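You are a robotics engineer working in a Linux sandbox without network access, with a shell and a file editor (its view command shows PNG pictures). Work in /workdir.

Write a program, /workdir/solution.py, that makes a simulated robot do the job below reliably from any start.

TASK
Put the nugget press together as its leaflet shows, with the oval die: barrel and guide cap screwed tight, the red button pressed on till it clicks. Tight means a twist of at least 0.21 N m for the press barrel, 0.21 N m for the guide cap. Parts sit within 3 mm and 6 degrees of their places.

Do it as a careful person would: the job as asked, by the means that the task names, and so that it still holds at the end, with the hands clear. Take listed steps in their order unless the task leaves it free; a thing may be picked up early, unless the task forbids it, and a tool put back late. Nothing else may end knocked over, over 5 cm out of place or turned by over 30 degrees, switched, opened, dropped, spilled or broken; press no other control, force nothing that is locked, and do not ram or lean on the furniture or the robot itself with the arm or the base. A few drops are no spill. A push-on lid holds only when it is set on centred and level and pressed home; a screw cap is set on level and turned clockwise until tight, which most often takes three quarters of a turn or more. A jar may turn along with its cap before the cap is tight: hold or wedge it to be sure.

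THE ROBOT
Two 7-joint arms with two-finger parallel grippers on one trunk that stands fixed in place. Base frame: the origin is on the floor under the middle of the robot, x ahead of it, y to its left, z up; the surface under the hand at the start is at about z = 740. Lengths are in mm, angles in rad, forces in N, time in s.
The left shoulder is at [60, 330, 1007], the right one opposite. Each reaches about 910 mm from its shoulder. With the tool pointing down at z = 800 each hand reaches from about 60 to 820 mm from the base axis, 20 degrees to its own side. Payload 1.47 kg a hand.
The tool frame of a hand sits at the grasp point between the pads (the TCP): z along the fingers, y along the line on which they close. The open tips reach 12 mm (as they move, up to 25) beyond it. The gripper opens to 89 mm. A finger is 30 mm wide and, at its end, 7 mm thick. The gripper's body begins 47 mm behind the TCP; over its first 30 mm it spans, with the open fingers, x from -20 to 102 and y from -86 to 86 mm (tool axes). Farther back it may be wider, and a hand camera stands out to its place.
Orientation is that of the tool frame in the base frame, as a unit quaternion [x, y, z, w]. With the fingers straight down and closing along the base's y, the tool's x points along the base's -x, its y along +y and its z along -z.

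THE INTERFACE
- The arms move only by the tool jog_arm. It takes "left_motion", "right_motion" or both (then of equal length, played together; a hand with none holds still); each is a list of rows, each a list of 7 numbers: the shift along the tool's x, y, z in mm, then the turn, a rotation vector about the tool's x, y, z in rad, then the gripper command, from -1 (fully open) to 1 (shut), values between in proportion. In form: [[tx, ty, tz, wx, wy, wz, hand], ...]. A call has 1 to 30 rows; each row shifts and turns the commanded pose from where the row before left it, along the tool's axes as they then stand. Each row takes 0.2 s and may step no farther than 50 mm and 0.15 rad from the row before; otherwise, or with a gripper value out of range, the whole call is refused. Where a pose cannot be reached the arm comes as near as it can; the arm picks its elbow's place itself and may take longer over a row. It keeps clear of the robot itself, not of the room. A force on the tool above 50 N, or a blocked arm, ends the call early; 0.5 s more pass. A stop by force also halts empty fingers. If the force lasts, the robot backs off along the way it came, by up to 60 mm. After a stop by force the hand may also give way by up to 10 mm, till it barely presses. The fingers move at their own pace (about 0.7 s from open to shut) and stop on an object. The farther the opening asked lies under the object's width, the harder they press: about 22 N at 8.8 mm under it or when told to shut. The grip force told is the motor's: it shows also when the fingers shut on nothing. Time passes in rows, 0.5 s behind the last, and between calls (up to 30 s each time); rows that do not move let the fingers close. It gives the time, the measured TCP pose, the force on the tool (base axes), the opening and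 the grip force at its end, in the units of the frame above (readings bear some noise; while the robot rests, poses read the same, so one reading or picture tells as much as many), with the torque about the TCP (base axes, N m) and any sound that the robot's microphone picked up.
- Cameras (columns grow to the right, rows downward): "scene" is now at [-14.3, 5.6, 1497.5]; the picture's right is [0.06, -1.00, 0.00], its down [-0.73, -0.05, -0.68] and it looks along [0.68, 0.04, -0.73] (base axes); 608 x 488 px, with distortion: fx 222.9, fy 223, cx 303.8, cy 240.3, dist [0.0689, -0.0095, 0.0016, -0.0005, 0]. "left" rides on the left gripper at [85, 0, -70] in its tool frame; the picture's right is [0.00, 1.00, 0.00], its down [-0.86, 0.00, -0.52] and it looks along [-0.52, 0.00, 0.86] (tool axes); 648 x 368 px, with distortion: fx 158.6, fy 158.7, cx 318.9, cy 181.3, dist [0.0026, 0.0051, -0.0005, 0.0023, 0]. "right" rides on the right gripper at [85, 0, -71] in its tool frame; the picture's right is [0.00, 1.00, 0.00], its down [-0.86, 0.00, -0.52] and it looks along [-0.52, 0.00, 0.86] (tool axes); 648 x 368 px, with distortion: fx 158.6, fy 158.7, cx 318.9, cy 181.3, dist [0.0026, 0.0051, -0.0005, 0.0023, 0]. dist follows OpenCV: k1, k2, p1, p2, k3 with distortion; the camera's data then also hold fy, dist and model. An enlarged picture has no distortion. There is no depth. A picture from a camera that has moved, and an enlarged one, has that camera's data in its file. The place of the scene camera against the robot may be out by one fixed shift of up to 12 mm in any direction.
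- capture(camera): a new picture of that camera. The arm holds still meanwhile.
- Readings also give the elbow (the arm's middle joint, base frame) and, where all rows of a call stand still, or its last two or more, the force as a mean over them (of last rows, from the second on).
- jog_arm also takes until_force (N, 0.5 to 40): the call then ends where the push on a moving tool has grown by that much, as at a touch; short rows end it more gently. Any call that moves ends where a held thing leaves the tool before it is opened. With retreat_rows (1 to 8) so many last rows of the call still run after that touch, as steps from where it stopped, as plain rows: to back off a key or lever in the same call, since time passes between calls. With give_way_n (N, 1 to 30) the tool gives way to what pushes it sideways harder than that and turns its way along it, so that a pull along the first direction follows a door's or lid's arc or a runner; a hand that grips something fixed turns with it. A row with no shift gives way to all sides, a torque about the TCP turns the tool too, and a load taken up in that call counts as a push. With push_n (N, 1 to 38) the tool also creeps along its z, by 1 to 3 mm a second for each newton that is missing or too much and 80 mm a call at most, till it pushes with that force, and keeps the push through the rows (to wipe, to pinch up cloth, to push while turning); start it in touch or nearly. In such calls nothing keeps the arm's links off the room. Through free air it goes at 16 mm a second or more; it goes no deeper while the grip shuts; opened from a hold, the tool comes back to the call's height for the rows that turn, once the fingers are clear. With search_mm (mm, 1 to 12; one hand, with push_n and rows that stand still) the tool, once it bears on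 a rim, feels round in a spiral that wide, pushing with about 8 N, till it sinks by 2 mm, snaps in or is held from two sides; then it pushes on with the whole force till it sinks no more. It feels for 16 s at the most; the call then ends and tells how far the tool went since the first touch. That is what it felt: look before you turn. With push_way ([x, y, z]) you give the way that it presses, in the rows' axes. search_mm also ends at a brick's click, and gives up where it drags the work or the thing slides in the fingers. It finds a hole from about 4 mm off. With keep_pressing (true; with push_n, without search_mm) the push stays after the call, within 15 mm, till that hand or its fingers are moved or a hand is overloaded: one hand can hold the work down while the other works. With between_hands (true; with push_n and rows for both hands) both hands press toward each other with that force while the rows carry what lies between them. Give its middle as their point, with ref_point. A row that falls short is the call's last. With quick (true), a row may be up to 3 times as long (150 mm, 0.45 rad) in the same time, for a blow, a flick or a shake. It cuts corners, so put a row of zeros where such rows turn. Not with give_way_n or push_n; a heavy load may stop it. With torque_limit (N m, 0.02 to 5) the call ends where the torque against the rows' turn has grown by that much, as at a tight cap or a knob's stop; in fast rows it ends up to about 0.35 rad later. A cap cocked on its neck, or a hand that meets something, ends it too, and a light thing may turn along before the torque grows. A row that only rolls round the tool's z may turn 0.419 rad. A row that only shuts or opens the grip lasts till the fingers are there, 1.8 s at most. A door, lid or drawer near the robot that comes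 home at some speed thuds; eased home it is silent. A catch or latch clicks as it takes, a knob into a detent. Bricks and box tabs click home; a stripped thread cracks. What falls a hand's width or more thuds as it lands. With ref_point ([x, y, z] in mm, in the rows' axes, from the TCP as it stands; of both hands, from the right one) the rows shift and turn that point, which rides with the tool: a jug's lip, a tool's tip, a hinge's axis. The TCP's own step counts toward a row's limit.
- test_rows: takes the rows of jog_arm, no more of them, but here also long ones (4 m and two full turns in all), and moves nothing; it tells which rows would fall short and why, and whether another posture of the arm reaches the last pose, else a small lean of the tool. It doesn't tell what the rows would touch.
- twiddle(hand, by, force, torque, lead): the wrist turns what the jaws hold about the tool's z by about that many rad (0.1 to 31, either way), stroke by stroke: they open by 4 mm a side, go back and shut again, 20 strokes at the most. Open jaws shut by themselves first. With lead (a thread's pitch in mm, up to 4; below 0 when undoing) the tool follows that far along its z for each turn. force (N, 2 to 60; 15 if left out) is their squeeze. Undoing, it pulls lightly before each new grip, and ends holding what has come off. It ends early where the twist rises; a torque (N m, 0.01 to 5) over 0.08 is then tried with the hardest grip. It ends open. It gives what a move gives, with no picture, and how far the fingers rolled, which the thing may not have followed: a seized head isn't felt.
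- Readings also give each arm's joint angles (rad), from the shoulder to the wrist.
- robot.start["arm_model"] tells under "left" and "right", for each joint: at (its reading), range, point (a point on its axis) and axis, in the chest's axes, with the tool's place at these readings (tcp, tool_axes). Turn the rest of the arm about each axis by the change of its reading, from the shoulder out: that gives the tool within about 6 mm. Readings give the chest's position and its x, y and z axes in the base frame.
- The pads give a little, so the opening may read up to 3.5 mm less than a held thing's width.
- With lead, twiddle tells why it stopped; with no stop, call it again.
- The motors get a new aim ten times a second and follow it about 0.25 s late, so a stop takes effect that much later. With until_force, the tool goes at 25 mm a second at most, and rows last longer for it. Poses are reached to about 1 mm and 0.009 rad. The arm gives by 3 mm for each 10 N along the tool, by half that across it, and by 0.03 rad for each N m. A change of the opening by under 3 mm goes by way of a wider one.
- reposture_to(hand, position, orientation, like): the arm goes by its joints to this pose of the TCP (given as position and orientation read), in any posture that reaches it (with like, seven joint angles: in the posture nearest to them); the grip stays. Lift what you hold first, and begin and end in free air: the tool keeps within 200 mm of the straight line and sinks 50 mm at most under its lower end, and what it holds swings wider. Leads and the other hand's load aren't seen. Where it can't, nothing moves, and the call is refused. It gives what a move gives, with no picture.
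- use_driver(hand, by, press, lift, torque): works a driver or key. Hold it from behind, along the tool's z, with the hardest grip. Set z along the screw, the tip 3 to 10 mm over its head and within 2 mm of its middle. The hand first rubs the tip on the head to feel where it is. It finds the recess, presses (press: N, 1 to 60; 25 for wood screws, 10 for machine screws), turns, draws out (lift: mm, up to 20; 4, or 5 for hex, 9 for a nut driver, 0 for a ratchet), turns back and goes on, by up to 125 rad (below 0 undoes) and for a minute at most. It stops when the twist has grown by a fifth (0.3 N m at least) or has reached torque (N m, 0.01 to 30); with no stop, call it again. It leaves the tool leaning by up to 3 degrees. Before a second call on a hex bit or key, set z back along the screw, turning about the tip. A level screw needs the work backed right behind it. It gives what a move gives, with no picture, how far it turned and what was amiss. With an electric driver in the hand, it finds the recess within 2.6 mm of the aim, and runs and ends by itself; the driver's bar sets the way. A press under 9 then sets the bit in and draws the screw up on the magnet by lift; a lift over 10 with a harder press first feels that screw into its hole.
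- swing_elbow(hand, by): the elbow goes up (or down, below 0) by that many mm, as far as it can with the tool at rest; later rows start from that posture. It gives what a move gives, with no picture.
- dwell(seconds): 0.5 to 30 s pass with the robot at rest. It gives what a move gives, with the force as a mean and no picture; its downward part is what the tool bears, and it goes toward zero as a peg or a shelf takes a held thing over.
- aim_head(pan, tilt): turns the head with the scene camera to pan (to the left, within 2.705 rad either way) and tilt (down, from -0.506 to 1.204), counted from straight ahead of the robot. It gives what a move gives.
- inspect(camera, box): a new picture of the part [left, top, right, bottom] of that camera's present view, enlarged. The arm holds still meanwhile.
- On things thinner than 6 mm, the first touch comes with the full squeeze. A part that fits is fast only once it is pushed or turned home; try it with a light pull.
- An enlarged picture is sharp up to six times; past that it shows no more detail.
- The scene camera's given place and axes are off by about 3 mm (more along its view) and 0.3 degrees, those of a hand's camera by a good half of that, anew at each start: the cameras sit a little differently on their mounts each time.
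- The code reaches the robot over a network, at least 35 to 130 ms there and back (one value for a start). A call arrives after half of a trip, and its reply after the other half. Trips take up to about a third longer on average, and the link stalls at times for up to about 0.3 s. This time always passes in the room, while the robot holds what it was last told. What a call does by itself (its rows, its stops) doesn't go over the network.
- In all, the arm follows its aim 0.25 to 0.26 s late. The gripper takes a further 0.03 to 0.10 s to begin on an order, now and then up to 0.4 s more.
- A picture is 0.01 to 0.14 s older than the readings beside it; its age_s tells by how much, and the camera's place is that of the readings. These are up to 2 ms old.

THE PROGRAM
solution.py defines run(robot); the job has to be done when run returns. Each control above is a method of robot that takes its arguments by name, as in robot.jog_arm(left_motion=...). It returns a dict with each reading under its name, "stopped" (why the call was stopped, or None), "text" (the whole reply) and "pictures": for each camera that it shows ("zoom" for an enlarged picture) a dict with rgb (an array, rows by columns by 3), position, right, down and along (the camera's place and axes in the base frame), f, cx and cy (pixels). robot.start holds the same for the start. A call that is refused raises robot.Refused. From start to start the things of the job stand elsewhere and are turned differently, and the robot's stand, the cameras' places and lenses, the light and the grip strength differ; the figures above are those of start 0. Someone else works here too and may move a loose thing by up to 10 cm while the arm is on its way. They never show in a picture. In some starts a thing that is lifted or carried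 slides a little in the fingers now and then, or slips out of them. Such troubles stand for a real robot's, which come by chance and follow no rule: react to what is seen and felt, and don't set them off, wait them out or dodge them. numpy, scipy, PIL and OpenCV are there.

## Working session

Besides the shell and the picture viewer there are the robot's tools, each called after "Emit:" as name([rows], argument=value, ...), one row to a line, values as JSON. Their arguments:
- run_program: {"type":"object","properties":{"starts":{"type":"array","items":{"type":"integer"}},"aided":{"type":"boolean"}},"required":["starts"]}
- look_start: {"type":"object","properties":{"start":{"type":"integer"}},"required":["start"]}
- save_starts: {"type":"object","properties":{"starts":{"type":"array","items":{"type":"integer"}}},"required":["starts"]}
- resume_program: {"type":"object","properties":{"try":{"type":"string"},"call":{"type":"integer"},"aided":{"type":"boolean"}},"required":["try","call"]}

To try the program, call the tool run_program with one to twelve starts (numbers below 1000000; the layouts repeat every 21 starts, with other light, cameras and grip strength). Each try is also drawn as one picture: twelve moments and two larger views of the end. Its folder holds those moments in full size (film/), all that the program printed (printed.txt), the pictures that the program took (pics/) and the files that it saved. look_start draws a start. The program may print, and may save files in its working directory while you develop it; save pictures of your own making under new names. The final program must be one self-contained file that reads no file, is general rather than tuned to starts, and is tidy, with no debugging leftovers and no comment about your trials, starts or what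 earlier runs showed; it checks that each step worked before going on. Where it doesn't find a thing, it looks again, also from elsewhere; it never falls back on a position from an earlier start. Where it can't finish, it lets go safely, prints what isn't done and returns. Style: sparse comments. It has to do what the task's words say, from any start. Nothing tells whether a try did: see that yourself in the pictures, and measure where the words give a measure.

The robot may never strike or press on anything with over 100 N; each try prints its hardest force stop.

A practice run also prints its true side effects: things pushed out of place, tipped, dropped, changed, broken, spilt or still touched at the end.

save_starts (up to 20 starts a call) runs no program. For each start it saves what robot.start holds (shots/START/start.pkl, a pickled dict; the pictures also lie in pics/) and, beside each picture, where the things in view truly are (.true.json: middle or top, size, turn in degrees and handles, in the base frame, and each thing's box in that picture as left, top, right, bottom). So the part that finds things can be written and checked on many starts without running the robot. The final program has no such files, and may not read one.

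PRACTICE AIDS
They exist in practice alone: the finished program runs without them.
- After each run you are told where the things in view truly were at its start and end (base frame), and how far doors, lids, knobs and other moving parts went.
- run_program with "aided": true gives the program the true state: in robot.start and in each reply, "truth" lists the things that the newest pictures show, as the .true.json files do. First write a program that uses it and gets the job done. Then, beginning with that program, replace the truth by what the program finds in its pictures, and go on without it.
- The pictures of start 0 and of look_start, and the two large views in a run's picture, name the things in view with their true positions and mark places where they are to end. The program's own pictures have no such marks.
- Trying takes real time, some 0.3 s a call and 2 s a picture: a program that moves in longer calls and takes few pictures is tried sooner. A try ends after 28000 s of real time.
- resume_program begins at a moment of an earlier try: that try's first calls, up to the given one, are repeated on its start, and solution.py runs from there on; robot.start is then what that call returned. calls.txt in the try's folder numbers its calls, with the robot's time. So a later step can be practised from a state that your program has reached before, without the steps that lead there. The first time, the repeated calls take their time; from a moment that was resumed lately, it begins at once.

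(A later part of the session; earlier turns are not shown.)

```bash
cd /workdir && cat src/c_vision.py src/d_motion.py
```

```text
# ---------------------------------------------------------------- seeing

def pixel(picture, local):
    """Where points given in a camera's own axes fall in its full, distorted picture."""
    x, y = (local[..., :2] / local[..., 2:]).T
    k1, k2, p1, p2, k3 = picture["dist"]
    r2 = x * x + y * y
    gain = 1 + r2 * (k1 + r2 * (k2 + r2 * k3))
    x, y = x * gain + 2 * p1 * x * y + p2 * (r2 + 2 * x * x), y * gain + 2 * p2 * x * y + p1 * (r2 + 2 * y * y)
    return np.array([picture["cx"] + picture["f"] * x, picture["cy"] + picture["f"] * y]).T


def camera_pose(picture):
    pose = shift(*picture["position"])
    pose[:3, :3] = Rotation.from_matrix(np.c_[picture["right"], picture["down"], picture["along"]]).as_matrix()
    return pose


def hidden(eye, hands, points, things, own=None):
    """Which points lie behind one of the (tool, opening) hands or one of the (thing, pose) pairs."""
    rays = unit(eye - points)
    blocked = np.zeros(len(points), bool)
    for tool, opening in hands:
        start, way = carry(inv(tool), points)[:, None], (rays @ tool[:3, :3])[:, None] + 1e-9
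        boxes = np.array(finger_boxes(opening) + PALM)
        ends = (boxes[..., 0] - 0.8 - start) / way, (boxes[..., 1] + 0.8 - start) / way
        enter, leave = np.minimum(*ends).max(-1), np.maximum(*ends).min(-1)
        blocked |= np.any((leave > np.maximum(enter, 0)) & (enter < norm(eye - points)[:, None]), 1)
    for thing, pose in things:
        start, way = carry(inv(pose), points), rays @ pose[:3, :3]
        nearest = np.maximum(np.sum((thing.middle - start) * way, 1), 0)
        todo = np.flatnonzero(~blocked & (norm(start + way * nearest[:, None] - thing.middle) < thing.radius))
        end = np.minimum(nearest + thing.radius, norm(eye - points))
        gone = np.maximum(nearest - thing.radius, 0) + (0 if thing is own else 1.5)
        margin = -0.2 if thing is own else 0.3
        while len(todo):
            d = thing.distance(start[todo] + way[todo] * gone[todo, None])
            blocked[todo[d < margin]] = True
            gone[todo] += np.maximum(d, 0.8)
            todo = todo[(d >= margin) & (gone[todo] < end[todo])]
    return blocked


class View:
    """An enlarged picture from a camera at `carrier @ mount`, with the hands that may hide things in it."""

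    def __init__(self, picture, camera, carrier, mount, hands=()):
        self.camera, self.carrier, self.hands, self.grey = camera, carrier, hands, None
        self.pose = carrier @ mount
        self.f, self.centre = picture["f"], np.array([picture["cx"], picture["cy"]])
        self.rgb = np.asarray(picture["rgb"], np.float32)
        self.size = np.array(self.rgb.shape[1::-1])
        self.log = np.log(self.rgb + 25)
        self.smooth = cv2.GaussianBlur(self.log, (0, 0), 0.8)
        self.maps = {"new": np.ones(self.rgb.shape[:2], np.float32)}

    def project(self, points):
        local = (points - self.pose[:3, 3]) @ self.pose[:3, :3]
        return local[..., :2] / np.maximum(local[..., 2:], 1) * self.f + self.centre

    def scale(self, point):
        return self.f / max((point - self.pose[:3, 3]) @ self.pose[:3, 2], 1)

    def shows(self, uv, border=3):
        return np.all((uv >= border) & (uv < self.size - border - 1), -1)

    def sample(self, image, points, offsets, *layer):
        """The image's values at the points, with a row for each offset; 0 outside of the picture."""
        points = ((points - self.pose[:3, 3]) @ self.pose[:3, :3]).T.astype(np.float32)
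        offsets = (offsets @ self.pose[:3, :3]).T.astype(np.float32)
        x, y, z = points[:, None] + offsets[..., None]
        gain = np.float32(self.f) / np.maximum(z, 1)
        u, v = ((a * gain + np.float32(c + 0.5)).astype(np.int32) for a, c in zip((x, y), self.centre))
        shown = (u >= 0) & (v >= 0) & (u < self.size[0]) & (v < self.size[1])
        return image[(*layer, v * shown, u * shown)] * shown

    def table_colour(self, point):
        """The colour of the grey table round a point, to which all other colours are referred."""
        points = lattice(np.arange(-140, 100, 8), np.arange(-200, 201, 8), [0]) + [*point[:2], TABLE]
        uv = self.project(points[~self.hidden(points, ())])
        colours = self.rgb[tuple(uv[self.shows(uv)].astype(int).T[::-1])]
        if len(colours) < 20:
            colours = self.rgb[::8, ::8].reshape(-1, 3)
        saturation = np.ptp(colours, axis=1) / (colours.max(1) + 1)
        return np.median(colours[saturation <= np.median(saturation)], 0) + 1

    def colour(self, name):
        if name not in self.maps:
            rgb = cv2.GaussianBlur(self.rgb, (0, 0), 1.2) / self.grey
            hue, sat, val = cv2.split(cv2.cvtColor(rgb.astype(np.float32), cv2.COLOR_RGB2HSV))

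            def tint(middle, width, least):
                return ramp(np.abs(wrap(hue - middle)), width + 8, width) * ramp(sat, least - 0.12, least)

            pale, shade = ramp(sat, 0.42, 0.28), self.smooth.mean(-1)
            size = max(3, int(5 * self.f / (self.pose[2, 3] - TABLE) * abs(self.pose[2, 2])) | 1)
            spotted = cv2.morphologyEx(shade, cv2.MORPH_BLACKHAT, np.ones((size + 2, size + 2), np.uint8))
            self.maps.update(red=tint(0, 10, 0.4), green=tint(135, 35, 0.27), yellow=tint(44, 12, 0.36),
                             wood=tint(32, 10, 0.3), steel=pale, white=pale * ramp(val, 0.85, 1.15),
                             black=ramp(val, 0.85, 0.6) * ramp(sat, 0.6, 0.45), dark=ramp(val, 0.85, 0.6),
                             plain=ramp(cv2.dilate(spotted, np.ones((size, size), np.uint8)), 0.3, 0.12))
        return self.maps[name]

    def edge_maps(self, blur):
        """For eight directions: how much each pixel looks like an edge that runs across that direction."""
        blur = 2.0 ** round(np.log2(max(blur, 1)))
        if blur not in self.maps:
            gx, gy = (cv2.Sobel(self.smooth, cv2.CV_32F, *d) / 8 for d in ((1, 0), (0, 1)))
            slopes = np.array([norm(gx * np.cos(a) + gy * np.sin(a)) for a in np.arange(8) * np.pi / 8], np.float32)
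            strength = slopes / (slopes + 0.03)
            strength = np.maximum(strength - np.roll(strength, 4, 0), 0)
            spread = np.ones((int(blur) // 2 * 2 + 1,) * 2, np.uint8)
            self.maps[blur] = np.array([cv2.GaussianBlur(cv2.dilate(s, spread), (0, 0), blur / 2) for s in strength])
        return self.maps[blur]

    def compare(self, earlier):
        """Makes "new" a colour: that of whatever has changed since an earlier picture of the same place."""
        change = cv2.GaussianBlur(self.log - earlier.log, (0, 0), 1.5)
        change -= np.median(change, (0, 1))
        self.maps["new"] = cv2.dilate(ramp(np.abs(change).max(-1), 0.06, 0.14), np.ones((3, 3), np.uint8))

    def hidden(self, points, things, own=None):
        return hidden(place(self.pose), self.hands, points, things, own)

    def outline(self, thing, pose, others=(), every=1):
        """The edge points of a thing that nothing hides, with their pixels and their normals in the picture."""
        edges = thing.edges[::every]
        points, tangents = carry(pose, edges[:, :3]), edges[:, 3:6] @ pose[:3, :3].T
        across = np.cross(tangents, points - place(self.pose))
        radius, away = edges[:, 6:], np.maximum(norm(across), 1e-6)[:, None]
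        sine = np.clip(radius / away, -1, 1)
        points = points + radius * (across * np.sqrt(1 - sine ** 2) + np.cross(tangents, across) * sine) / away
        uv = self.project(points)
        slanted = away[:, 0] > np.maximum(0.15 * norm(points - place(self.pose)), 1.2 * np.abs(radius[:, 0]))
        keep = np.flatnonzero(slanted & (points[:, 2] > TABLE - 3))
        keep = keep[~self.hidden(points[keep], [(thing, pose), *others], thing)]
        run = unit(self.project(points[keep] + 0.1 * tangents[keep]) - uv[keep])
        return points[keep], uv[keep], np.c_[-run[:, 1], run[:, 0]]

    def nearest_edges(self, uv, normals, reach):
        """How far along its normal each pixel is from the best edge near it, and how clear that edge is."""
        steps = np.arange(-np.ceil(reach) - 1.5, np.ceil(reach) + 1.6, 0.5)
        profile = 0
        for side in (-2, 0, 2):
            at = uv[:, None] + normals[:, None] * steps[:, None] + side * (normals[:, None, ::-1] * [1, -1])
            profile = profile + cv2.remap(self.smooth, at.astype(np.float32), None, cv2.INTER_LINEAR,
                                          borderMode=cv2.BORDER_REPLICATE) / 3
        slope, steps = norm(profile[:, 2:] - profile[:, :-2]), steps[1:-1]
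        before, here, after = slope[:, :-2], slope[:, 1:-1], slope[:, 2:]
        clear = np.where((here >= before) & (here > after), here ** 2 / (here ** 2 + 0.04 ** 2), 0)
        pick = np.arange(len(uv)), np.argmax(clear * np.exp(-(steps[1:-1] / reach) ** 2), 1)
        nudge = 0.25 * (before - after)[pick] / np.minimum((before - 2 * here + after)[pick], -1e-6)
        return steps[1:-1][pick[1]] + np.clip(nudge, -0.5, 0.5), clear[pick] * self.shows(uv)

    def pull(self, thing, pose, others, reach):
        """Edge points, the way in space that each is measured along, their misses in mm and their weights."""
        points, uv, normals = self.outline(thing, pose, others)
        if not len(points):
            return points, points, np.zeros(0), np.zeros(0)
        scale = self.scale(points.mean(0))
        reach = max(reach * scale, 1.5)
        miss, clear = self.nearest_edges(uv, normals, reach)
        ways = np.stack([np.sum((self.project(points + 0.1 * axis) - uv) * normals, 1) for axis in np.eye(3)], 1)
        weight = clear / (1 + (2.5 * miss / reach) ** 2) ** 2 / (0.25 ** 2 + (1 / scale) ** 2)
        return points, ways / 0.1 / scale, miss / scale, weight

    def painted(self, paint, pose, others=(), offsets=np.zeros((1, 3))):
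        """The share of a thing's visible paint that has the right colour, at each of the offsets."""
        share = np.ones(len(offsets))
        for name, points in paint:
            points = carry(pose, points)
            points = points[~self.hidden(points, others)]
            if len(points):
                share *= self.sample(self.colour(name), points, offsets).mean(1)
        return share

    def scan(self, thing, pose, offsets, grain, others=(), marks=()):
        """How well a thing matches the picture when it is shifted by each of the offsets."""
        score = self.painted([*thing.paint, *marks], pose, others, offsets)
        worth = np.flatnonzero(score > 0.35)
        points, _, normals = self.outline(thing, pose, others, 3) if len(worth) else ([], [], [])
        result = np.zeros(len(offsets))
        if len(points) >= 8:
            bins = np.round(np.arctan2(normals[:, 1], normals[:, 0]) / np.pi * 8).astype(int) % 8
            maps = self.edge_maps(grain * self.scale(points.mean(0)))
            hits = self.sample(maps, points, offsets[worth], bins)
            result[worth] = hits.sum(1) / (len(points) + 6) * (0.5 + 0.5 * score[worth])
        return result

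    def match(self, thing, pose, others=()):
        """From 0 to 1: how much of a thing's outline lies on edges, given that its colour is there."""
        points, uv, normals = self.outline(thing, pose, others)
        if len(points) < 15:
            return 0.0
        near = max(0.3 * self.scale(points.mean(0)), 0.8)
        miss, clear = self.nearest_edges(uv, normals, 1.5 * near)
        return float(np.sum(clear * (np.abs(miss) < near)) / (len(points) + 10)
                     * ramp(self.painted(thing.paint, pose, others)[0], 0.1, 0.6))


def sensitivity(points, ways, frame):
    """How each measure changes with shifts along, and turns about, the axes of a frame."""
    axes = frame[:3, :3]
    return np.c_[ways @ axes, np.radians(np.cross(points - place(frame), ways) @ axes)]


def nudged(frame, step):
    return frame @ shift(*step[:3]) @ spin(step[3:])


def refine(views, thing, pose, slack, others=(), axes=None, reaches=(1.8, 1.2, 0.8, 0.5, 0.5)):
    """Fits a thing's pose. `slack` tells how far it may be out along and about the axes (the base's by default)."""
    prior, total = np.diag(1 / np.maximum(slack, 1e-3) ** 2), np.zeros(6)
    for reach in reaches:
        frame = np.eye(4) if axes is None else axes.copy()
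        frame[:3, 3] = carry(pose, thing.middle)
        normal, rhs = prior.copy(), -prior @ total
        for view in views:
            points, ways, miss, weight = view.pull(thing, pose, others, reach)
            rows = sensitivity(points, ways, frame)
            normal += (rows.T * weight) @ rows
            rhs += (rows.T * weight) @ miss
        step = np.linalg.solve(normal, rhs)
        total += step
        pose = nudged(frame, step) @ inv(frame) @ pose
    return pose


def best(results):
    return max(results, key=lambda result: result[0], default=(0.0, None))


def best_of(views, thing, starts, slack, others=(), axes=None):
    """Refines each of the starting poses and gives the best (match, pose)."""
    poses = [refine(views, thing, pose, slack, others, axes) for pose in starts]
    return best((np.mean([view.match(thing, pose, others) for view in views]), pose) for pose in poses)


def spread(x, y, z, grain):
    return lattice(*(grain * np.arange(-np.ceil(half / grain), np.ceil(half / grain) + 1) for half in (x, y, z)))


def peaks(views, thing, pose, offsets, grain, others=(), count=1, marks=()):
    """The best few (score, pose) among the shifts of a pose."""
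    scores, found = np.mean([view.scan(thing, pose, offsets, grain, others, marks) for view in views], 0), []
    while len(found) < count and scores.max() > 0:
        offset = offsets[scores.argmax()]
        found.append((scores.max(), shift(*offset) @ pose))
        scores[norm(offsets - offset) < 3 * grain] = 0
    return found


def ranked(results):
    return [pose for _, pose in sorted(results, key=lambda result: -result[0])]


def shortlist(results, thing, others, at_one_place):
    """The best dozen poses in which a thing is clear of the others."""
    poses = []
    for pose in ranked(results):
        middle = carry(pose, thing.middle)
        if (sum(norm(middle - carry(other, thing.middle)) < 6 + thing.radius / 4 for other in poses) < at_one_place
                and all(norm(carry(at, other.middle) - middle) > 4 for other, at in others)
                and clearance(carry(pose, thing.edges[:, :3]), others, 0) > -2.5 - (tilt(pose) > 3) * thing.radius / 10):
            poses.append(pose)
        if len(poses) == 12:
            break
    return poses


def tiles(view, middle, span, grain):
    """Cuts an area into patches in which a thing looks alike: their centres, and the offsets that fill one."""
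    counts = np.ceil(10 * np.asarray(span) / norm(place(view.pose) - middle) - 0.5).clip(1).astype(int)
    half = np.asarray(span) / counts
    centres = lattice(*(size * np.arange(1 - count, count, 2) for size, count in zip(half, counts)), [0])
    return centres + [*middle[:2], 0], spread(*half, 0, grain)
< truncated lines 278-296 >
...span) < 30 else (), 3, thing.marks)]
    coarse = shortlist(found, thing, others, 3)
    fine = [result for pose in coarse for result in peaks([view], thing, pose, spread(4, 4, 0, 0.7), 0.7, others, 2)]
    return best_of([view], thing, ranked(fine)[:5] + coarse[:1], FLAT, others)


@cache
def tumbles(thing):
    """All ways in which a thing may lie, with its middle at the origin, each with the points of its underside."""
    found = []
    for angle in range(0, 46 if thing is PAN else 91 if thing.flips else 181, 15):
        ways = np.linspace(0, 360, max(1, round(24 * np.sin(np.radians(angle)))), endpoint=False)
        for way, twist in itertools.product(ways, range(0, thing.period or 1, 15)):
            pose = yaw(way) @ pitch(angle) @ yaw(twist - way) @ shift(*-thing.middle)
            points = carry(pose, thing.skin[:3000])
            points = points[np.argsort(points[:, 2])]
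            lowest = np.unique(np.floor(points[:, :2] / (thing.radius / 6)) @ [1, 1000], return_index=True)[1]
            found.append((pose, points[lowest]))
    return found


def climb(views, thing, pose, others):
    """Turns and shifts a pose, in ever smaller steps, for as long as it matches better."""
    for grain in np.geomspace(max(thing.radius / 14, 1), 0.7, 3 if thing.radius > 25 else 2):
        offsets = spread(2 * grain, 2 * grain, grain, grain)
        turns = spin(np.vstack([np.zeros(3), np.eye(3), -np.eye(3)]) * 100 * grain / thing.radius)
        score = 0
        for _ in range(4):
            better, moved = best(result for turn in turns for result in peaks(
                views, thing, about(carry(pose, thing.middle), turn) @ pose, offsets, grain, others))
            if better < score + 0.004:
                break
            score, pose = better, moved
    return pose


def rummage(views, thing, middle, span, others):
    """Like search, for a thing that may have fallen on anything, any way up; gives all (match, pose) worth a look."""
    relief, grain, near = Relief(others, 3), max(2.0, thing.radius / 14), max(span) < 60
    centres, offsets = tiles(views[0], middle, span, grain)
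    traces, found = [], []
    for view in views:
        trace = view.colour("new") * (view.colour(thing.paint[0][0]) if thing.paint else 1)
        traces.append(cv2.dilate(trace, np.ones((int(2 * thing.radius * view.scale(middle)),) * 2, np.uint8)))
    for centre in centres:
        spots = centre + offsets
        spots[:, 2] = relief.under(spots) + thing.radius / 3
        spots = spots[sum(view.sample(trace, spots, np.zeros((1, 3)))[0] for view, trace in zip(views, traces)) > 0.7]
        for pose, underside in tumbles(thing) if len(spots) else ():
            spots[:, 2] = relief.rise(underside + spots[:, None] * [1, 1, 0])
            mean = np.median(spots, 0)
            found += peaks(views, thing, shift(*mean) @ pose, spots - mean, grain, others if near else (), 2,
                           [("new", thing.skin[:24])])
    return [best_of(views, thing, [climb(views, thing, pose, others)], FREE, others)
            for pose in shortlist(found, thing, others, 12 if near else 3)]


def calibrate(sightings, thing, pose, mounts):
    """Fits a thing's place together with the cameras' mounts, from views and the pose that each one suggests."""
    cameras = sorted({view.camera for view in sightings})
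    prior = np.diag(1 / np.maximum(np.r_[4 * FLAT, np.tile([3, 3, 4, 0.2, 0.2, 0.2], len(cameras))], 1e-3) ** 2)
    total = np.zeros(len(prior))
    for reach in (0.7, 1.0, 0.7, 0.5, 0.5):
        normal, rhs = prior.copy(), -prior @ total
        for view, seen in sightings.items():
            seen = pose if total.any() else seen
            points, ways, miss, weight = view.pull(thing, seen, (), reach)
            miss = miss + np.sum(ways * (points - carry(pose @ inv(seen), points)), 1)
            rows = np.zeros((len(points), len(prior)))
            column = 6 + 6 * cameras.index(view.camera)
            rows[:, :6] = sensitivity(points, ways, pose)
            rows[:, column:column + 6] = -sensitivity(points, ways, view.pose)
            normal += (rows.T * weight) @ rows
            rhs += (rows.T * weight) @ miss
        step = np.linalg.solve(normal, rhs)
        total += step
        pose = nudged(pose, step[:6])
        for camera, part in zip(cameras, step[6:].reshape(-1, 6)):
            mounts[camera] = nudged(mounts[camera], part)
        for view in sightings:
            view.pose = view.carrier @ mounts[view.camera]
    return pose


# ---------------------------------------------------------------- moving

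class Trouble(Exception):
    """A step did not go as planned."""


class Lost(Trouble):
    """A part cannot be found or cannot be taken."""


@dataclass(eq=False)
class Grip:
    thing: Thing
    pose: np.ndarray  # of the tool, in the thing's frame
    width: float
    cost: float = 0.0

    @property
    def opening(self):
        return min(self.width + 22, max(self.width + 12, 80))


def leaning(azimuth, lean):
    """The tool's axes with the fingers leaning toward the azimuth and the camera on the far side."""
    return yaw(azimuth) @ pitch(-lean) @ np.diag([1.0, -1, -1, 1])


def azimuth_of(tool):
    return wrap(np.degrees(np.arctan2(tool[..., 1, 1], tool[..., 0, 1])) + 90)


def stretch(side, tool):
    """The distance from the shoulder to the wrist; the arm is straight at 649."""
    along = tool[..., :3, 2]
    arm = np.array([60, 330 * SIDE[side], 1007]) - place(tool) + 246.8 * along
    return np.hypot(np.sum(arm * along, -1), norm(np.cross(arm, along)) - 76)


def twist(side, tool):
    """How far the hand is turned from the way its arm points."""
    return abs(wrap(azimuth_of(tool) - np.degrees(np.arctan2(tool[1, 3] - 330 * SIDE[side], tool[0, 3] - 60))))


def paced(poses, speed, turn):
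    """Poses along a line of poses, at most `speed` and `turn` apart, easing in and out."""
    along = np.cumsum([0] + [max(norm(place(b) - place(a)) / speed, norm(turn_between(a, b)) / turn, 1e-6)
                             for a, b in zip(poses, poses[1:])])
    ticks = np.arange(1, np.ceil(along[-1]) + 3)
    steps = np.minimum(np.minimum(ticks, ticks[::-1]), 3)
    at = np.interp(np.cumsum(steps) / steps.sum() * along[-1], along, np.arange(len(poses)))
    legs = np.minimum(at.astype(int), len(poses) - 2)
    return [blend(poses[leg], poses[leg + 1], value - leg) for leg, value in zip(legs, at)]


def overpass(corners, body, relief, floor):
    """The lowest way along the corners on which the body's points stay above the floor and clear of all things."""
    path = [corners[0]]
    for a, b in zip(corners, corners[1:]):
        count = 1 + int(max(norm(place(b)[:2] - place(a)[:2]) / 12, norm(turn_between(a, b)) / 6))
        path.extend(blend(a, b, np.arange(1, count + 1) / count))
    path = np.array(path)
    points = carry(path, body)
    heights = path[:, 2, 3] + np.maximum(relief.rise(points) + 15, floor - points[..., 2].min(1))
    heights[[0, -1]] = np.maximum(heights, path[:, 2, 3])[[0, -1]]
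    heights = np.minimum(np.maximum.accumulate(heights), np.maximum.accumulate(heights[::-1])[::-1])
    apart = np.abs(np.subtract.outer(np.arange(len(path)), np.arange(len(path))))
    path[:, 2, 3] = np.max(heights - 25 * np.maximum(apart - 1, 0), 1)
    return np.array([corners[0], *path, corners[-1]])


def course(side, start, goal, things, opening, load=None):
    """Up, across and down, within reach. A load goes low and round things rather than over them."""
    body, relief = hand_skin(opening, 18), Relief(things, 13)
    if load:
        body = np.vstack([body, carry(inv(load.pose), load.thing.skin[:300])])

    def cost(path):
        risk = np.ones(len(path))
        if load:
            points = carry(path @ inv(load.pose), load.thing.skin[:30])
            risk += (points[..., 2].min(1) - TABLE) / 20 + 3 * np.any(relief.under(points) > TABLE + 3, 1)
        steps = np.maximum(norm(np.diff(place(path), axis=0)), 8)
        return steps @ (risk[1:] + risk[:-1]) + 500 * np.sum(np.maximum(stretch(side, path) - 634, 0))

    floor = TABLE + (15 if load else 85)
    paths = [overpass([start, goal], body, relief, floor)]
    if load or stretch(side, paths[0]).max() > 634:
        low, high = sorted([start[1, 3], goal[1, 3]])
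        for corner in lattice(np.arange(515, 700, 35), np.clip(np.arange(low - 70, high + 71, 35), -300, 340), [0]):
            before, after = (norm(place(end)[:2] - corner[:2]) for end in (start, goal))
            for share in (before / (before + after), 1.0):
                via = blend(start, goal, share)
                via[:2, 3] = corner[:2]
                paths.append(overpass([start, via, goal], body, relief, floor))
    return list(min(paths, key=cost))


class Rig:
    """The robot with its latest readings and what is known about its cameras."""

    def __init__(self, robot):
        self.robot, self.readings = robot, robot.start
        self.hands = {side: Hand(self, side) for side in SIDE}
        self.lenses = dict(robot.start["pictures"])
        self.mounts = {side: inv(hand.pose) @ camera_pose(self.lenses[side]) for side, hand in self.hands.items()}
        self.mounts["scene"] = np.eye(4)
        self.greys = {}

    def call(self, control, **arguments):
        try:
            reply = getattr(self.robot, control)(**arguments)
        except self.robot.Refused as refusal:
            raise Trouble(f"{control} was refused: {refusal}") from refusal
        if "left_position" in reply:
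            self.readings = reply
        return reply

    def aim_head(self, pan, down):
        self.call("aim_head", pan=float(np.radians(pan)), tilt=float(np.radians(down)))
        self.lenses["scene"] = self.call("capture", camera="scene")["pictures"]["scene"]

    def view(self, camera, point, radius):
        """An enlarged picture of what lies within the radius of a point."""
        self.call("dwell", seconds=0.6)
        hand, lens = self.hands.get(camera), self.lenses[camera]
        carrier = hand.pose if hand else camera_pose(lens)
        local = carry(inv(carrier @ self.mounts[camera]), point) + radius * np.array([[-1, -1, 0], [1, 1, 0]])
        local[:, 2] = np.maximum(local[:, 2], norm(local[:, :2]) / 2.5)
        corners, size = pixel(lens, local), np.array(lens["rgb"].shape[1::-1])
        half = np.clip(np.max(np.ptp(corners, axis=0) / size), 1 / 6, 1) * size / 2
        centre = np.clip(corners.mean(0), half, size - half)
        box = [int(value) for value in (*(centre - half), *(centre + half))]
        picture = self.call("inspect", camera=camera, box=box)["pictures"]["zoom"]
        view = View(picture, camera, carrier, self.mounts[camera], [(carrier, hand.width)] if hand else [])
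        view.grey = self.greys.setdefault(camera, view.table_colour(point))
        return view


class Hand:
    def __init__(self, rig, side):
        self.rig, self.side = rig, side
        self.opening, self.load, self.parked = 89.0, None, False
        self.home = shift(400, 480 * SIDE[side], 1000) @ leaning(-15 * SIDE[side], 20)

    def read(self, name):
        return np.array(self.rig.readings[f"{self.side}_{name}"], float)

    @property
    def pose(self):
        turn = Rotation.from_quat(self.read("orientation"))
        return shift(*self.read("position")) @ spin(turn.as_rotvec(degrees=True))

    @property
    def held(self):
        """The pose of the thing in the fingers."""
        return self.pose @ inv(self.load.pose)

    @property
    def width(self):
        return float(self.read("grip_width"))

    @property
    def push(self):
        """How hard the hand presses down."""
        return float(self.read("contact_force")[2])

    def rows(self, path):
        grip = 1 - 2 * self.opening / 89
        return [[float(value) for value in (*place(inv(a) @ b), *np.radians(turn_between(a, b)), grip)]
                for a, b in zip([self.pose, *path], path)]

    def follow(self, path, **options):
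        """Goes through the poses, a row each; gives why it was stopped, if it was."""
        rows = self.rows([*path, path[-1]])
        for first in range(0, len(rows), 30):
            reply = self.rig.call("jog_arm", **{f"{self.side}_motion": rows[first:first + 30]}, **options)
            self.parked = False
            if self.load and self.width < 0.6 * self.load.width:
                raise Trouble(f"the {self.load.thing.name} slipped from the fingers")
            if reply["stopped"]:
                return reply["stopped"]
        if norm(place(self.pose) - place(path[-1])) > 8 and "out of reach" in reply["text"]:
            raise Trouble(f"the {self.side} hand fell short")
        return None

    def move(self, *legs, speed=30):
        """Goes through free air; each leg is a list of poses."""
        path = [self.pose]
        for leg in legs:
            if norm(place(leg[-1]) - place(path[-1])) > 1 or norm(turn_between(path[-1], leg[-1])) > 0.5:
                path += paced([path[-1], *leg], speed, 7)
        why = self.follow(path)
        if why:
            raise Trouble(f"the {self.side} hand was stopped: {why}")

    def feel(self, *poses, force=3.0, speed=4):
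        """Goes slowly and stops at a touch; tells whether the way was free."""
        return not self.follow(paced([self.pose, *poses], speed, 3), until_force=force)

    def lift(self, height):
        return self.feel(raised(self.pose, height), force=8, speed=6)

    def settle(self, goal):
        for _ in range(4):
            if norm(place(goal) - place(self.pose)) < 0.55 and norm(turn_between(self.pose, goal)) < 0.7:
                break
            self.feel(blend(self.pose, goal, 0.8), force=8)

    def grip(self, opening):
        if opening != self.opening:
            self.opening = opening
            self.rig.call("jog_arm", **{f"{self.side}_motion": self.rows([self.pose])})

    def travel(self, goal, things):
        if norm(place(goal) - place(self.pose)) > 3 or norm(turn_between(self.pose, goal)) > 3:
            path = course(self.side, self.pose, goal, things, round(self.width), self.load)
            self.move(path[1:2], path[2:-1], path[-1:], speed=20 if self.load else 35)

    def reaches(self, poses):
        return "fall short" not in self.rig.call("test_rows", **{f"{self.side}_motion": self.rows(poses)})["text"]

    def take_posture(self):
        """Goes home by the joints, elbow up and wrist in the middle of its roll."""
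        self.rig.call("reposture_to", hand=self.side, position=place(self.home).tolist(),
                      orientation=Rotation.from_matrix(self.home[:3, :3]).as_quat().tolist(),
                      like=[0.19, -0.3, 0.0, 2.4, 0.2, 0.5, -0.3])
        self.parked = True

    def park(self, things):
        if not self.parked:
            self.travel(self.home, things)
            self.take_posture()

    def view(self, point, radius):
        return self.rig.view(self.side, point, radius)
```

```bash
cd /workdir && sed -n 272,300p src/c_vision.py; cat src/e_bench.py src/f_plan.py
```

```text
def tiles(view, middle, span, grain):
    """Cuts an area into patches in which a thing looks alike: their centres, and the offsets that fill one."""
    counts = np.ceil(10 * np.asarray(span) / norm(place(view.pose) - middle) - 0.5).clip(1).astype(int)
    half = np.asarray(span) / counts
    centres = lattice(*(size * np.arange(1 - count, count, 2) for size, count in zip(half, counts)), [0])
    return centres + [*middle[:2], 0], spread(*half, 0, grain)


FLAT, FREE = np.array([5.0, 5, 0, 0, 0, 8]), np.array([3.0, 3, 2, 5, 5, 8])


def upright(thing, z=TABLE, within=180):
    if not thing.period:
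        return [shift(z=z)]
    within, step = min(within, thing.period / 2), min(12.0, 280 / thing.radius)
    return list(shift(z=z) @ yaw(np.linspace(-within, within, 2 * int(within / step + 0.9) + 1)))


def search(view, thing, rests, middle, span, others=()):
    """The best (match, pose) of a thing within `span` (x, y) of `middle`; `rests` are its poses at the origin."""
    grain = 2.0 if thing.radius < 50 else 3.0
    centres, offsets = tiles(view, middle, span, grain)
    found = [result for centre, rest in itertools.product(centres, rests)
             for result in peaks([view], thing, shift(*centre) @ rest, offsets, grain,
                                 others if max(span) < 30 else (), 3, thing.marks)]
    coarse = shortlist(found, thing, others, 3)
    fine = [result for pose in coarse for result in peaks([view], thing, pose, spread(4, 4, 0, 0.7), 0.7, others, 2)]
    return best_of([view], thing, ranked(fine)[:5] + coarse[:1], FLAT, others)



# ---------------------------------------------------------------- finding things

def rests(thing):
    """The poses, at the origin, in which a thing may have been laid out."""
    on_board = upright(thing, TABLE + BOARD.high[2]) if thing in (DIE, NOODLE_DIE) else []
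    return upright(thing, within=45 if thing is PAN else 180) + on_board


class Bench:
    """Knows where things are, and looks for them."""

    def __init__(self, rig):
        self.rig, self.poses, self.first_views = rig, {}, None

    @property
    def stand(self):
        return self.poses[STAND]

    def things(self, *but):
        return [(thing, pose) for thing, pose in self.poses.items() if thing not in but]

    def park(self, but=None):
        for hand in self.rig.hands.values():
            if hand is not but:
                hand.park(self.things())

    def find_stand(self):
        for head, y, within in ((None, 0, 3), ((0, 48), 0, 30), ((25, 48), 350, 30), ((-25, 48), -350, 30)):
            if head:
                self.rig.aim_head(*head)
            middle = np.array([700, y, TABLE + 30])
            view = self.rig.view("scene", middle, 240)
            match, pose = search(view, STAND, upright(STAND, within=within), middle, (160, 260))
            print("stand", round(match, 2), pose is not None and show(pose), view.grey)  # DBG
            if match > 0.4:
                self.poses = {STAND: pose, LEAFLET: pose @ shift(122) @ pitch(18)}
                return
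        raise Trouble("the stand is not to be seen")

    def overview(self):
        """The left and right halves of the table from the scene camera: pairs of a middle and a view."""
        self.park()
        middles = place(self.stand) + [[-75, 135, 10], [-75, -135, 10]]
        views = [self.rig.view("scene", middle, 170) for middle in middles]
        for view, first in zip(views, self.first_views or ()):
            view.compare(first)
        self.first_views = self.first_views or views
        return list(zip(middles, views))

    def survey(self, halves, thing, least):
        match, pose = best(search(view, thing, rests(thing), middle, (175, 170), self.things(thing))
                           for middle, view in halves)
        print("survey", thing.name, round(match, 2), pose is not None and show(pose), cpu())  # DBG
        if match > least:
            self.poses[thing] = pose

    def lookouts(self, side, height):
        """Poses from which a hand sees the stand from above and aslant, from as far round as it reaches."""
        points = []
        for back, lean, order in ((100, 45, 1), (10, 33, -1)):
            tools = [self.stand @ yaw(azimuth) @ shift(-back, 0, height) @ leaning(0, lean)
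                     for azimuth in range(-60, 61, 10)]
            tools = [tool for tool in tools if stretch(side, tool) < 622]
            points += (tools[:1] + tools[1:][-1:])[::order]
        return points

    def calibrate(self):
        """Measures the stand's place and the hand cameras' mounts, and corrects the scene camera by them."""
        rough, sightings = self.stand, {}
        for hand in self.rig.hands.values():
            for tool in self.lookouts(hand.side, 170):
                hand.travel(tool, self.things())
                view = hand.view(carry(rough, [-10, 0, 40]), 80)
                starts = [pose for z in (-4, 0, 4)
                          for _, pose in peaks([view], STAND, raised(rough, z), spread(22, 22, 0, 1.2), 1.2)]
                match, pose = best_of([view], STAND, starts, [5, 5, 5, 0.3, 0.3, 2])
                print("calib", hand.side, round(match, 2), show(pose), view.grey)  # DBG
                if match > 0.4:
                    sightings[view] = pose
            hand.park(self.things())
        if any(sum(view.camera == side for view in sightings) < 2 for side in SIDE):
            raise Trouble("the hand cameras do not see the stand well")
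        stand = calibrate(sightings, STAND, rough, self.rig.mounts)
        error = shift(*(place(stand) - place(rough)))
        self.poses = {thing: error @ pose for thing, pose in self.things()} | {STAND: stand}
        scene = camera_pose(self.rig.lenses["scene"])
        self.rig.mounts["scene"] = inv(scene) @ error @ scene @ self.rig.mounts["scene"]
        print("calibrated", show(stand), [round(view.match(STAND, stand), 2) for view in sightings], cpu())  # DBG

    def near(self, view, thing, span):
        """The best (match, pose) of a thing about where it was last seen."""
        pose = self.poses[thing]
        return search(view, thing, [shift(*-place(pose)[:2]) @ pose], place(pose), (span, span), self.things(thing))

    def track(self, view, thing, span):
        match, pose = self.near(view, thing, span)
        print("  track", thing.name, round(match, 2), pose is not None and show(pose)); true(thing.name)  # DBG
        if match < 0.42:
            del self.poses[thing]
            raise Trouble(f"the {thing.name} is not where it was")
        self.poses[thing] = pose

    def refresh(self, loose, wanted):
        """Sees whether the loose things are still in their places; the wanted one is left for a closer search."""
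        halves = self.overview()
        for thing in loose:
            if thing in self.poses and max(self.near(view, thing, 4)[0] for _, view in halves) > 0.4:
                continue
            if thing in self.poses or thing is not wanted:
                self.survey(halves, thing, 0.5)
        return halves

    def look_at(self, thing, pose):
        """Two views of a thing from well apart, by the hand that sees it best."""
        others, middle = self.things(thing), carry(pose, thing.middle)
        things, points = [*others, (thing, pose)], carry(pose, thing.skin[:60])
        relief, pairs = Relief(things, 13), []
        for side, hand in self.rig.hands.items():
            stations = []
            for azimuth, (back, lean) in itertools.product(range(-80, 81, 20), ((25, 33), (115, 45))):
                tool = shift(*middle) @ yaw(azimuth) @ shift(-back, 0, 25 + thing.radius) @ leaning(0, lean)
                tool = raised(tool, max(0, relief.rise(carry(tool, hand_skin(80, 18))) + 25))
                if stretch(side, tool) < 622 and twist(side, tool) < 80:
                    eye = place(tool @ self.rig.mounts[side])
                    seen = 1 - hidden(eye, [(tool, 80)], points, others).mean()
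                    stations.append((seen * min(1, 200 / norm(eye - middle)), unit(eye - middle), tool))
            for (one, ray, tool), (two, other_ray, other_tool) in itertools.combinations(stations, 2):
                worth = np.sqrt(one * two) * min(norm(ray - other_ray), 0.6) * (1 if hand.parked else 1.5)
                pairs.append((worth - abs(azimuth_of(tool) - azimuth_of(other_tool)) / 5000, (hand, tool, other_tool)))
        if not pairs:
            return []
        hand, *tools = best(pairs)[1]
        self.park(but=hand)
        views = []
        for tool in sorted(tools, key=lambda tool: norm(place(tool) - place(hand.pose))):
            hand.travel(tool, things)
            hand.grip(max(hand.opening, 80))
            views.append(hand.view(middle, 1.3 * thing.radius + 15))
        return views

    def examine(self, thing, pose, berths):
        """Takes a close look where a thing seems to be, in one of its berths or anyhow; tells whether it is there."""
        self.poses.pop(thing, None)
        views, others, middle = self.look_at(thing, pose), self.things(), carry(pose, thing.middle)
        if not views:
            return False
        berths = [berth for berth in berths if norm(carry(berth, thing.middle) - middle) < 45]
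        match, found = best_of(views, thing, berths[:1], [2, 2, 2, 2, 2, 5], others)
        if match < 0.62:
            starts = ranked(result for berth in berths
                            for result in peaks(views, thing, berth, spread(3, 3, 1, 1), 1, others))
            starts = starts[:3] + [climb(views, thing, start, others) for start in starts[:2]]
            match, found = best([(match + 0.02, found), best_of(views, thing, starts, [2, 2, 2, 2, 2, 5], others)])
        if match < 0.55:
            match, found = best([(match + 0.02, found),
                                 *rummage(views, thing, middle, [12 + thing.radius / 5] * 2, others)])
        print("  examine", thing.name, round(match, 2), found is not None and show(found), CALLS, cpu()); true(thing.name)  # DBG
        if match > 0.43:
            self.poses[thing] = thing.tidy(found)
        return match > 0.43

    def suspects(self, halves, thing, berths):
        """Poses worth a close look for a thing that is missing."""
        found = [result for middle, view in halves for result in rummage([view], thing, middle, (190, 180), self.things())]
        found += [result for _, view in halves for berth in berths
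                  for result in [(view.match(thing, berth, self.things()), berth)]]
        print("  suspects", [(round(m, 2), show(p)) for m, p in sorted(found, key=lambda r: -r[0])[:5]], cpu()); true(thing.name)  # DBG
        yield from ranked(result for result in found if result[0] > 0.3)[:8]
        yield berths[0]
        for hand in self.rig.hands.values():
            for tool in self.lookouts(hand.side, 240)[:2]:
                self.park(but=hand)
                hand.travel(tool, self.things())
                middle = carry(self.stand, [-30, 0, 0])
                found = rummage([hand.view(middle, 190)], thing, middle, (150, 200), self.things())
                print("  suspects", hand.side, [(round(m, 2), show(p)) for m, p in sorted(found, key=lambda r: -r[0])[:5]], cpu())  # DBG
                yield from ranked(result for result in found if result[0] > 0.35)[:3]

    def find(self, halves, thing, berths):
        tried = []
        for pose in self.suspects(halves, thing, berths):
            middle = carry(pose, thing.middle)
            if all(norm(middle - other) > 12 for other in tried):
                tried.append(middle)
                if self.examine(thing, pose, berths):
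                    return
        raise Lost(f"the {thing.name} is nowhere to be seen")


# ---------------------------------------------------------------- planning

@dataclass(eq=False)
class Part:
    """Heights are those of the part's foot above the table."""
    thing: Thing
    seat: np.ndarray  # its final pose in the stand's frame
    mouth: float      # where it meets what it goes on or into
    stop: float       # where lowering it ends
    width: float      # between the pads
    bites: list       # the pads' lowest corner, ahead of the part's axis and above its foot, and the hand's lean
    holds: list       # other places to take it by: a frame with y between the pads, and the width there
    side: float = 0   # its tilt when it lies on its side, if it can
    screwed: bool = False

    def grips(self):
        """The grips by which it can be put on the press."""
        azimuths = {PAN: [0], HANDLE: [0, 180]}.get(self.thing, range(0, 360, 10))
        tip = shift(15, 0, -tip_depth(self.width))
        return [Grip(self.thing, yaw(azimuth) @ shift(x, 0, z) @ leaning(0, lean) @ tip, self.width, 0.5 * rank)
                for azimuth in azimuths for rank, (x, z, lean) in enumerate(self.bites)]

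    def handholds(self, pose):
        """The grips from above by which it can be moved, however it lies."""
        azimuths = [0, 180] if self.thing in (PAN, HANDLE) else np.arange(0, 360, 20)
        grips = []
        for (frame, width), x, depth in itertools.product(self.holds, (0, -9, 9), (8, 4)):
            tools = yaw(azimuths)[:, None] @ frame @ leaning(0, np.arange(0, 360, 10))
            for tool in tools.reshape(-1, 4, 4) @ shift(x, 0, depth - tip_depth(width)):
                _, roll, down = (pose @ tool)[2, :3]
                if abs(roll) < 0.45 and down < -0.25:
                    grips.append(Grip(self.thing, tool, width, 1 + 6 * abs(roll) + abs(x) / 15 + 3 / depth))
        return grips


def across(z, width):
    return shift(z=z), width


def endways(length):
    return shift(z=length / 2) @ spin([90, 0, 0]), length


def bites(z, *leans):
    return [(-2, z, lean) for lean in leans]


PARTS = [
    Part(PAN, shift(0.5, 0, 14), 14, 14, 28, [(-73, 3.5, 30), (-74, 3.5, 22), (-69, 3.5, 42), (-62, 3.5, 58)],
         [across(12, 75), (shift(-65, 0, 14), 28)]),
    Part(DIE, shift(z=50) @ yaw(90), 64, 63, 52.5, bites(1, 25, 32), [across(4.5, 52.5)]),
    Part(BARREL, shift(z=56), 64, 62, 55.5, bites(33, 30, 38), [across(42, 55.5), across(20, 58), endways(66)], 90, True),
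    Part(PISTON, shift(z=56), 122, 56, 9.5, bites(80, 30, 38), [across(45, 9.5), across(70, 9.5), across(7, 48)], 100),
    Part(CAP, shift(z=113), 178, 119, 62.5, bites(1.5, 35, 42), [across(6, 62.5), across(20, 33.5), endways(26)], 0, True),
    Part(SLEEVE, shift(z=139), 178, 139, 19, bites(1.5, 35, 28, 42), [across(7, 19), endways(14)], 90),
    Part(HANDLE, shift(z=153) @ yaw(90), 178, 153, 22, bites(1.5, 35, 42, 49, 56),
         [across(7, 22), (shift(30, 0, 7), 22), endways(14)]),
    Part(BUTTON, shift(z=168), 178, 168, 21, bites(3, 35, 28, 42), [across(7, 21), endways(15.5)], 90)]
PITCH, STROKE = 3.0, 70.0
LANE = Thing("lane", [Slab((-190, -75), (-45, 45), (0, 20))], spacing=8)


def hover(pose, grip):
    """How far a hand has to rise from a grip to be clear above the thing."""
    fingers = carry(pose @ grip.pose, hand_skin(grip.opening))
    return carry(pose, grip.thing.skin[:500])[:, 2].max() - fingers[:, 2].min() + 25


def cheapest(options):
    return [option[1:] for option in sorted(options, key=lambda option: option[0]) if option[0] < np.inf]


class Planner:
    """Weighs the ways to take a part and to bring it somewhere. An option is a side, a grip and the part's route."""

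    def __init__(self, part, bench):
        self.part, self.stand, self.things, self.costs = part, bench.stand, bench.things(part.thing), {}

    @staticmethod
    def posture(side, tool):
        """The cost of a stretched arm and a twisted wrist."""
        far, turn = stretch(side, tool), twist(side, tool)
        return 4 * ramp(far, 590, 638) ** 2 + (turn / 80) ** 2 if far < 638 and turn < 110 else np.inf

    def crowding(self, tool, grip):
        """The cost of having little room for the open hand."""
        key = grip.width, np.round(tool + 1e-3, 1).tobytes()
        if key not in self.costs:
            points = carry(raised(tool, 4), hand_skin(grip.opening))
            rooms = np.array([clearance(points, [thing], 15) for thing in self.things])
            cost = 5 * np.sum(ramp(rooms, 15, 2) ** 2) + ramp(clearance(points, [(NEIGHBOURS, self.stand)]), 10, -15)
            self.costs[key] = cost if rooms.min() > 2 else np.inf
        return self.costs[key]

    def strain(self, side, tools, grip):
        cost = max(self.posture(side, tool) for tool in tools)
        return cost + max(self.crowding(tool, grip) for tool in tools) if cost < np.inf else cost

    def pick(self, side, pose, grip):
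        """The cost of coming down on the part and taking it."""
        top = hover(pose, grip)
        tools = [raised(pose @ grip.pose, height) for height in (0, top / 2, top, top + 40, top + 80)]
        cost = grip.cost + self.strain(side, tools[:3], grip)
        if cost == np.inf or any(self.crowding(tool, grip) == np.inf for tool in tools[3:]):
            return np.inf
        points = np.vstack([carry(tool, hand_skin(grip.opening)) for tool in tools[:2]])
        return cost if clearance(points, [(grip.thing, pose)]) > 1.5 else np.inf

    @staticmethod
    def within_reach(pose, grips):
        for grip, side in itertools.product(grips, SIDE):
            tool = pose @ grip.pose
            if Planner.posture(side, tool) < np.inf and carry(tool, hand_skin(grip.width, 200))[:, 2].min() > TABLE - 0.5:
                yield side, grip

    def deliveries(self, pose, grips, routes):
        """The options for taking the part along one of the routes, the best first."""
        options = []
        for side, grip in self.within_reach(pose, grips):
            cost = self.pick(side, pose, grip)
            for route in routes if cost < np.inf else ():
                turn = abs(azimuth_of(route[0] @ grip.pose) - azimuth_of(pose @ grip.pose))
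                strain = self.strain(side, [step @ grip.pose for step in route], grip)
                options.append((cost + strain + turn / 180, side, grip, route))
        print("  options", sum(o[0] < np.inf for o in options), sorted(round(float(o[0]), 1) for o in options)[:3], cpu())  # DBG
        return cheapest(options)

    def releases(self, grip):
        """The best few (cost, pose at the origin) in which to let the part go: best where it ends upright."""
        thing, leans = grip.thing, np.arange(-44.0, 87, 2)
        tools = leaning(0, leans)
        poses = tools @ inv(grip.pose)
        tilts = np.minimum(tilt(poses), 180 - tilt(poses)) if thing.flips else tilt(poses)
        basin = np.degrees(np.arctan2(thing.high[1], thing.middle[2])) * (1.0 if thing is CAP else 0.55)
        feet = carry(poses, thing.skin[:1500])[..., 2].min(1)
        lowest = np.minimum(feet, carry(tools, hand_skin(grip.width, 200))[..., 2].min(1) - 1)
        costs = np.select([tilts < basin, abs(tilts - self.part.side) < 10, tilts > 170],
                          [tilts / basin * 2 + (tilts / basin) ** 2 * 4, 12 + abs(tilts - self.part.side) / 5, 24], np.inf)
        costs += np.where(feet - lowest < 12, (feet - lowest) / 2.5, np.inf) + 3 * ramp(abs(leans - 25), 30, 65) ** 2
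        found = []
        while len(found) < 3 and costs.min() < np.inf:
            index = costs.argmin()
            middle = carry(poses[index], thing.middle)
            found.append((costs[index], shift(-middle[0], -middle[1], TABLE - lowest[index]) @ poses[index]))
            costs[abs(leans - leans[index]) < 9] = np.inf
        return found

    def spots(self, pose, others):
        """A dozen free places on the table, each with a cost."""
        free = Relief(others, 3).heights < TABLE + 1
        points = carry(self.stand, lattice(np.arange(-180, 21, 10), np.arange(-220, 221, 10), [0]))
        rooms = 2 * cv2.distanceTransform(free.astype(np.uint8), cv2.DIST_L2, 5)[Relief.cells(points)]
        ways, spots = norm(points[:, :2] - place(pose)[:2]) / 120, []
        for index in np.argsort(ways + 6 * ramp(rooms - self.part.thing.high[1], 50, 0)):
            if len(spots) < 12 and all(norm(points[index, :2] - spot) > 40 for _, spot in spots):
                spots.append((ways[index], points[index, :2]))
        return spots

    def landings(self, side, grip, spots, others, bound=np.inf):
        """(cost, side, grip, route) for setting the part down, turned so that it is easy to take again."""
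        options, thing = [], grip.thing
        for (cost, rest), (way, spot), azimuth in itertools.product(self.releases(grip), spots, range(-90, 91, 30)):
            there = shift(*spot) @ yaw(azimuth) @ rest
            total = cost + way + self.posture(side, there @ grip.pose)
            if thing in (PAN, HANDLE) or abs(tilt(there) - self.part.side) < 10 < self.part.side:
                total += abs(wrap(heading(there @ pitch(-tilt(there))), thing.period or 180)) / 25
            if total < bound:
                room = clearance(carry(there, thing.skin[:300]), others, 40)
                total += 5 * ramp(room, 40, 8) ** 2 + self.crowding(there @ grip.pose, grip) if room > 8 else np.inf
                options.append((total, side, grip, [raised(there, 20), there]))
                bound = min(bound, total + 1.5)
        return options

    def removals(self, pose, keep_clear):
        """The options for moving the part to a free place, and for standing it up if it has fallen."""
        others, options, hopes = [*self.things, *keep_clear], [], []
        for side, grip in self.within_reach(pose, self.part.grips() + self.part.handholds(pose)):
            release = min((cost for cost, _ in self.releases(grip)), default=np.inf)
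            hopes.append((grip.cost + self.posture(side, pose @ grip.pose) + release, side, grip))
        spots, tried = self.spots(pose, others), 0
        for side, grip in cheapest(hopes):
            cost = self.pick(side, pose, grip)
            if cost < np.inf:
                found = sorted(self.landings(side, grip, spots, others), key=lambda option: option[0])[:2]
                options += [(cost + total, *rest) for total, *rest in found]
                tried += 1
            if tried >= 15 and len(cheapest(options)) >= 24:
                break
        print("  removals", len(hopes), tried, sorted(round(float(o[0]), 1) for o in options)[:5], cpu())  # DBG
        return cheapest(options)
```

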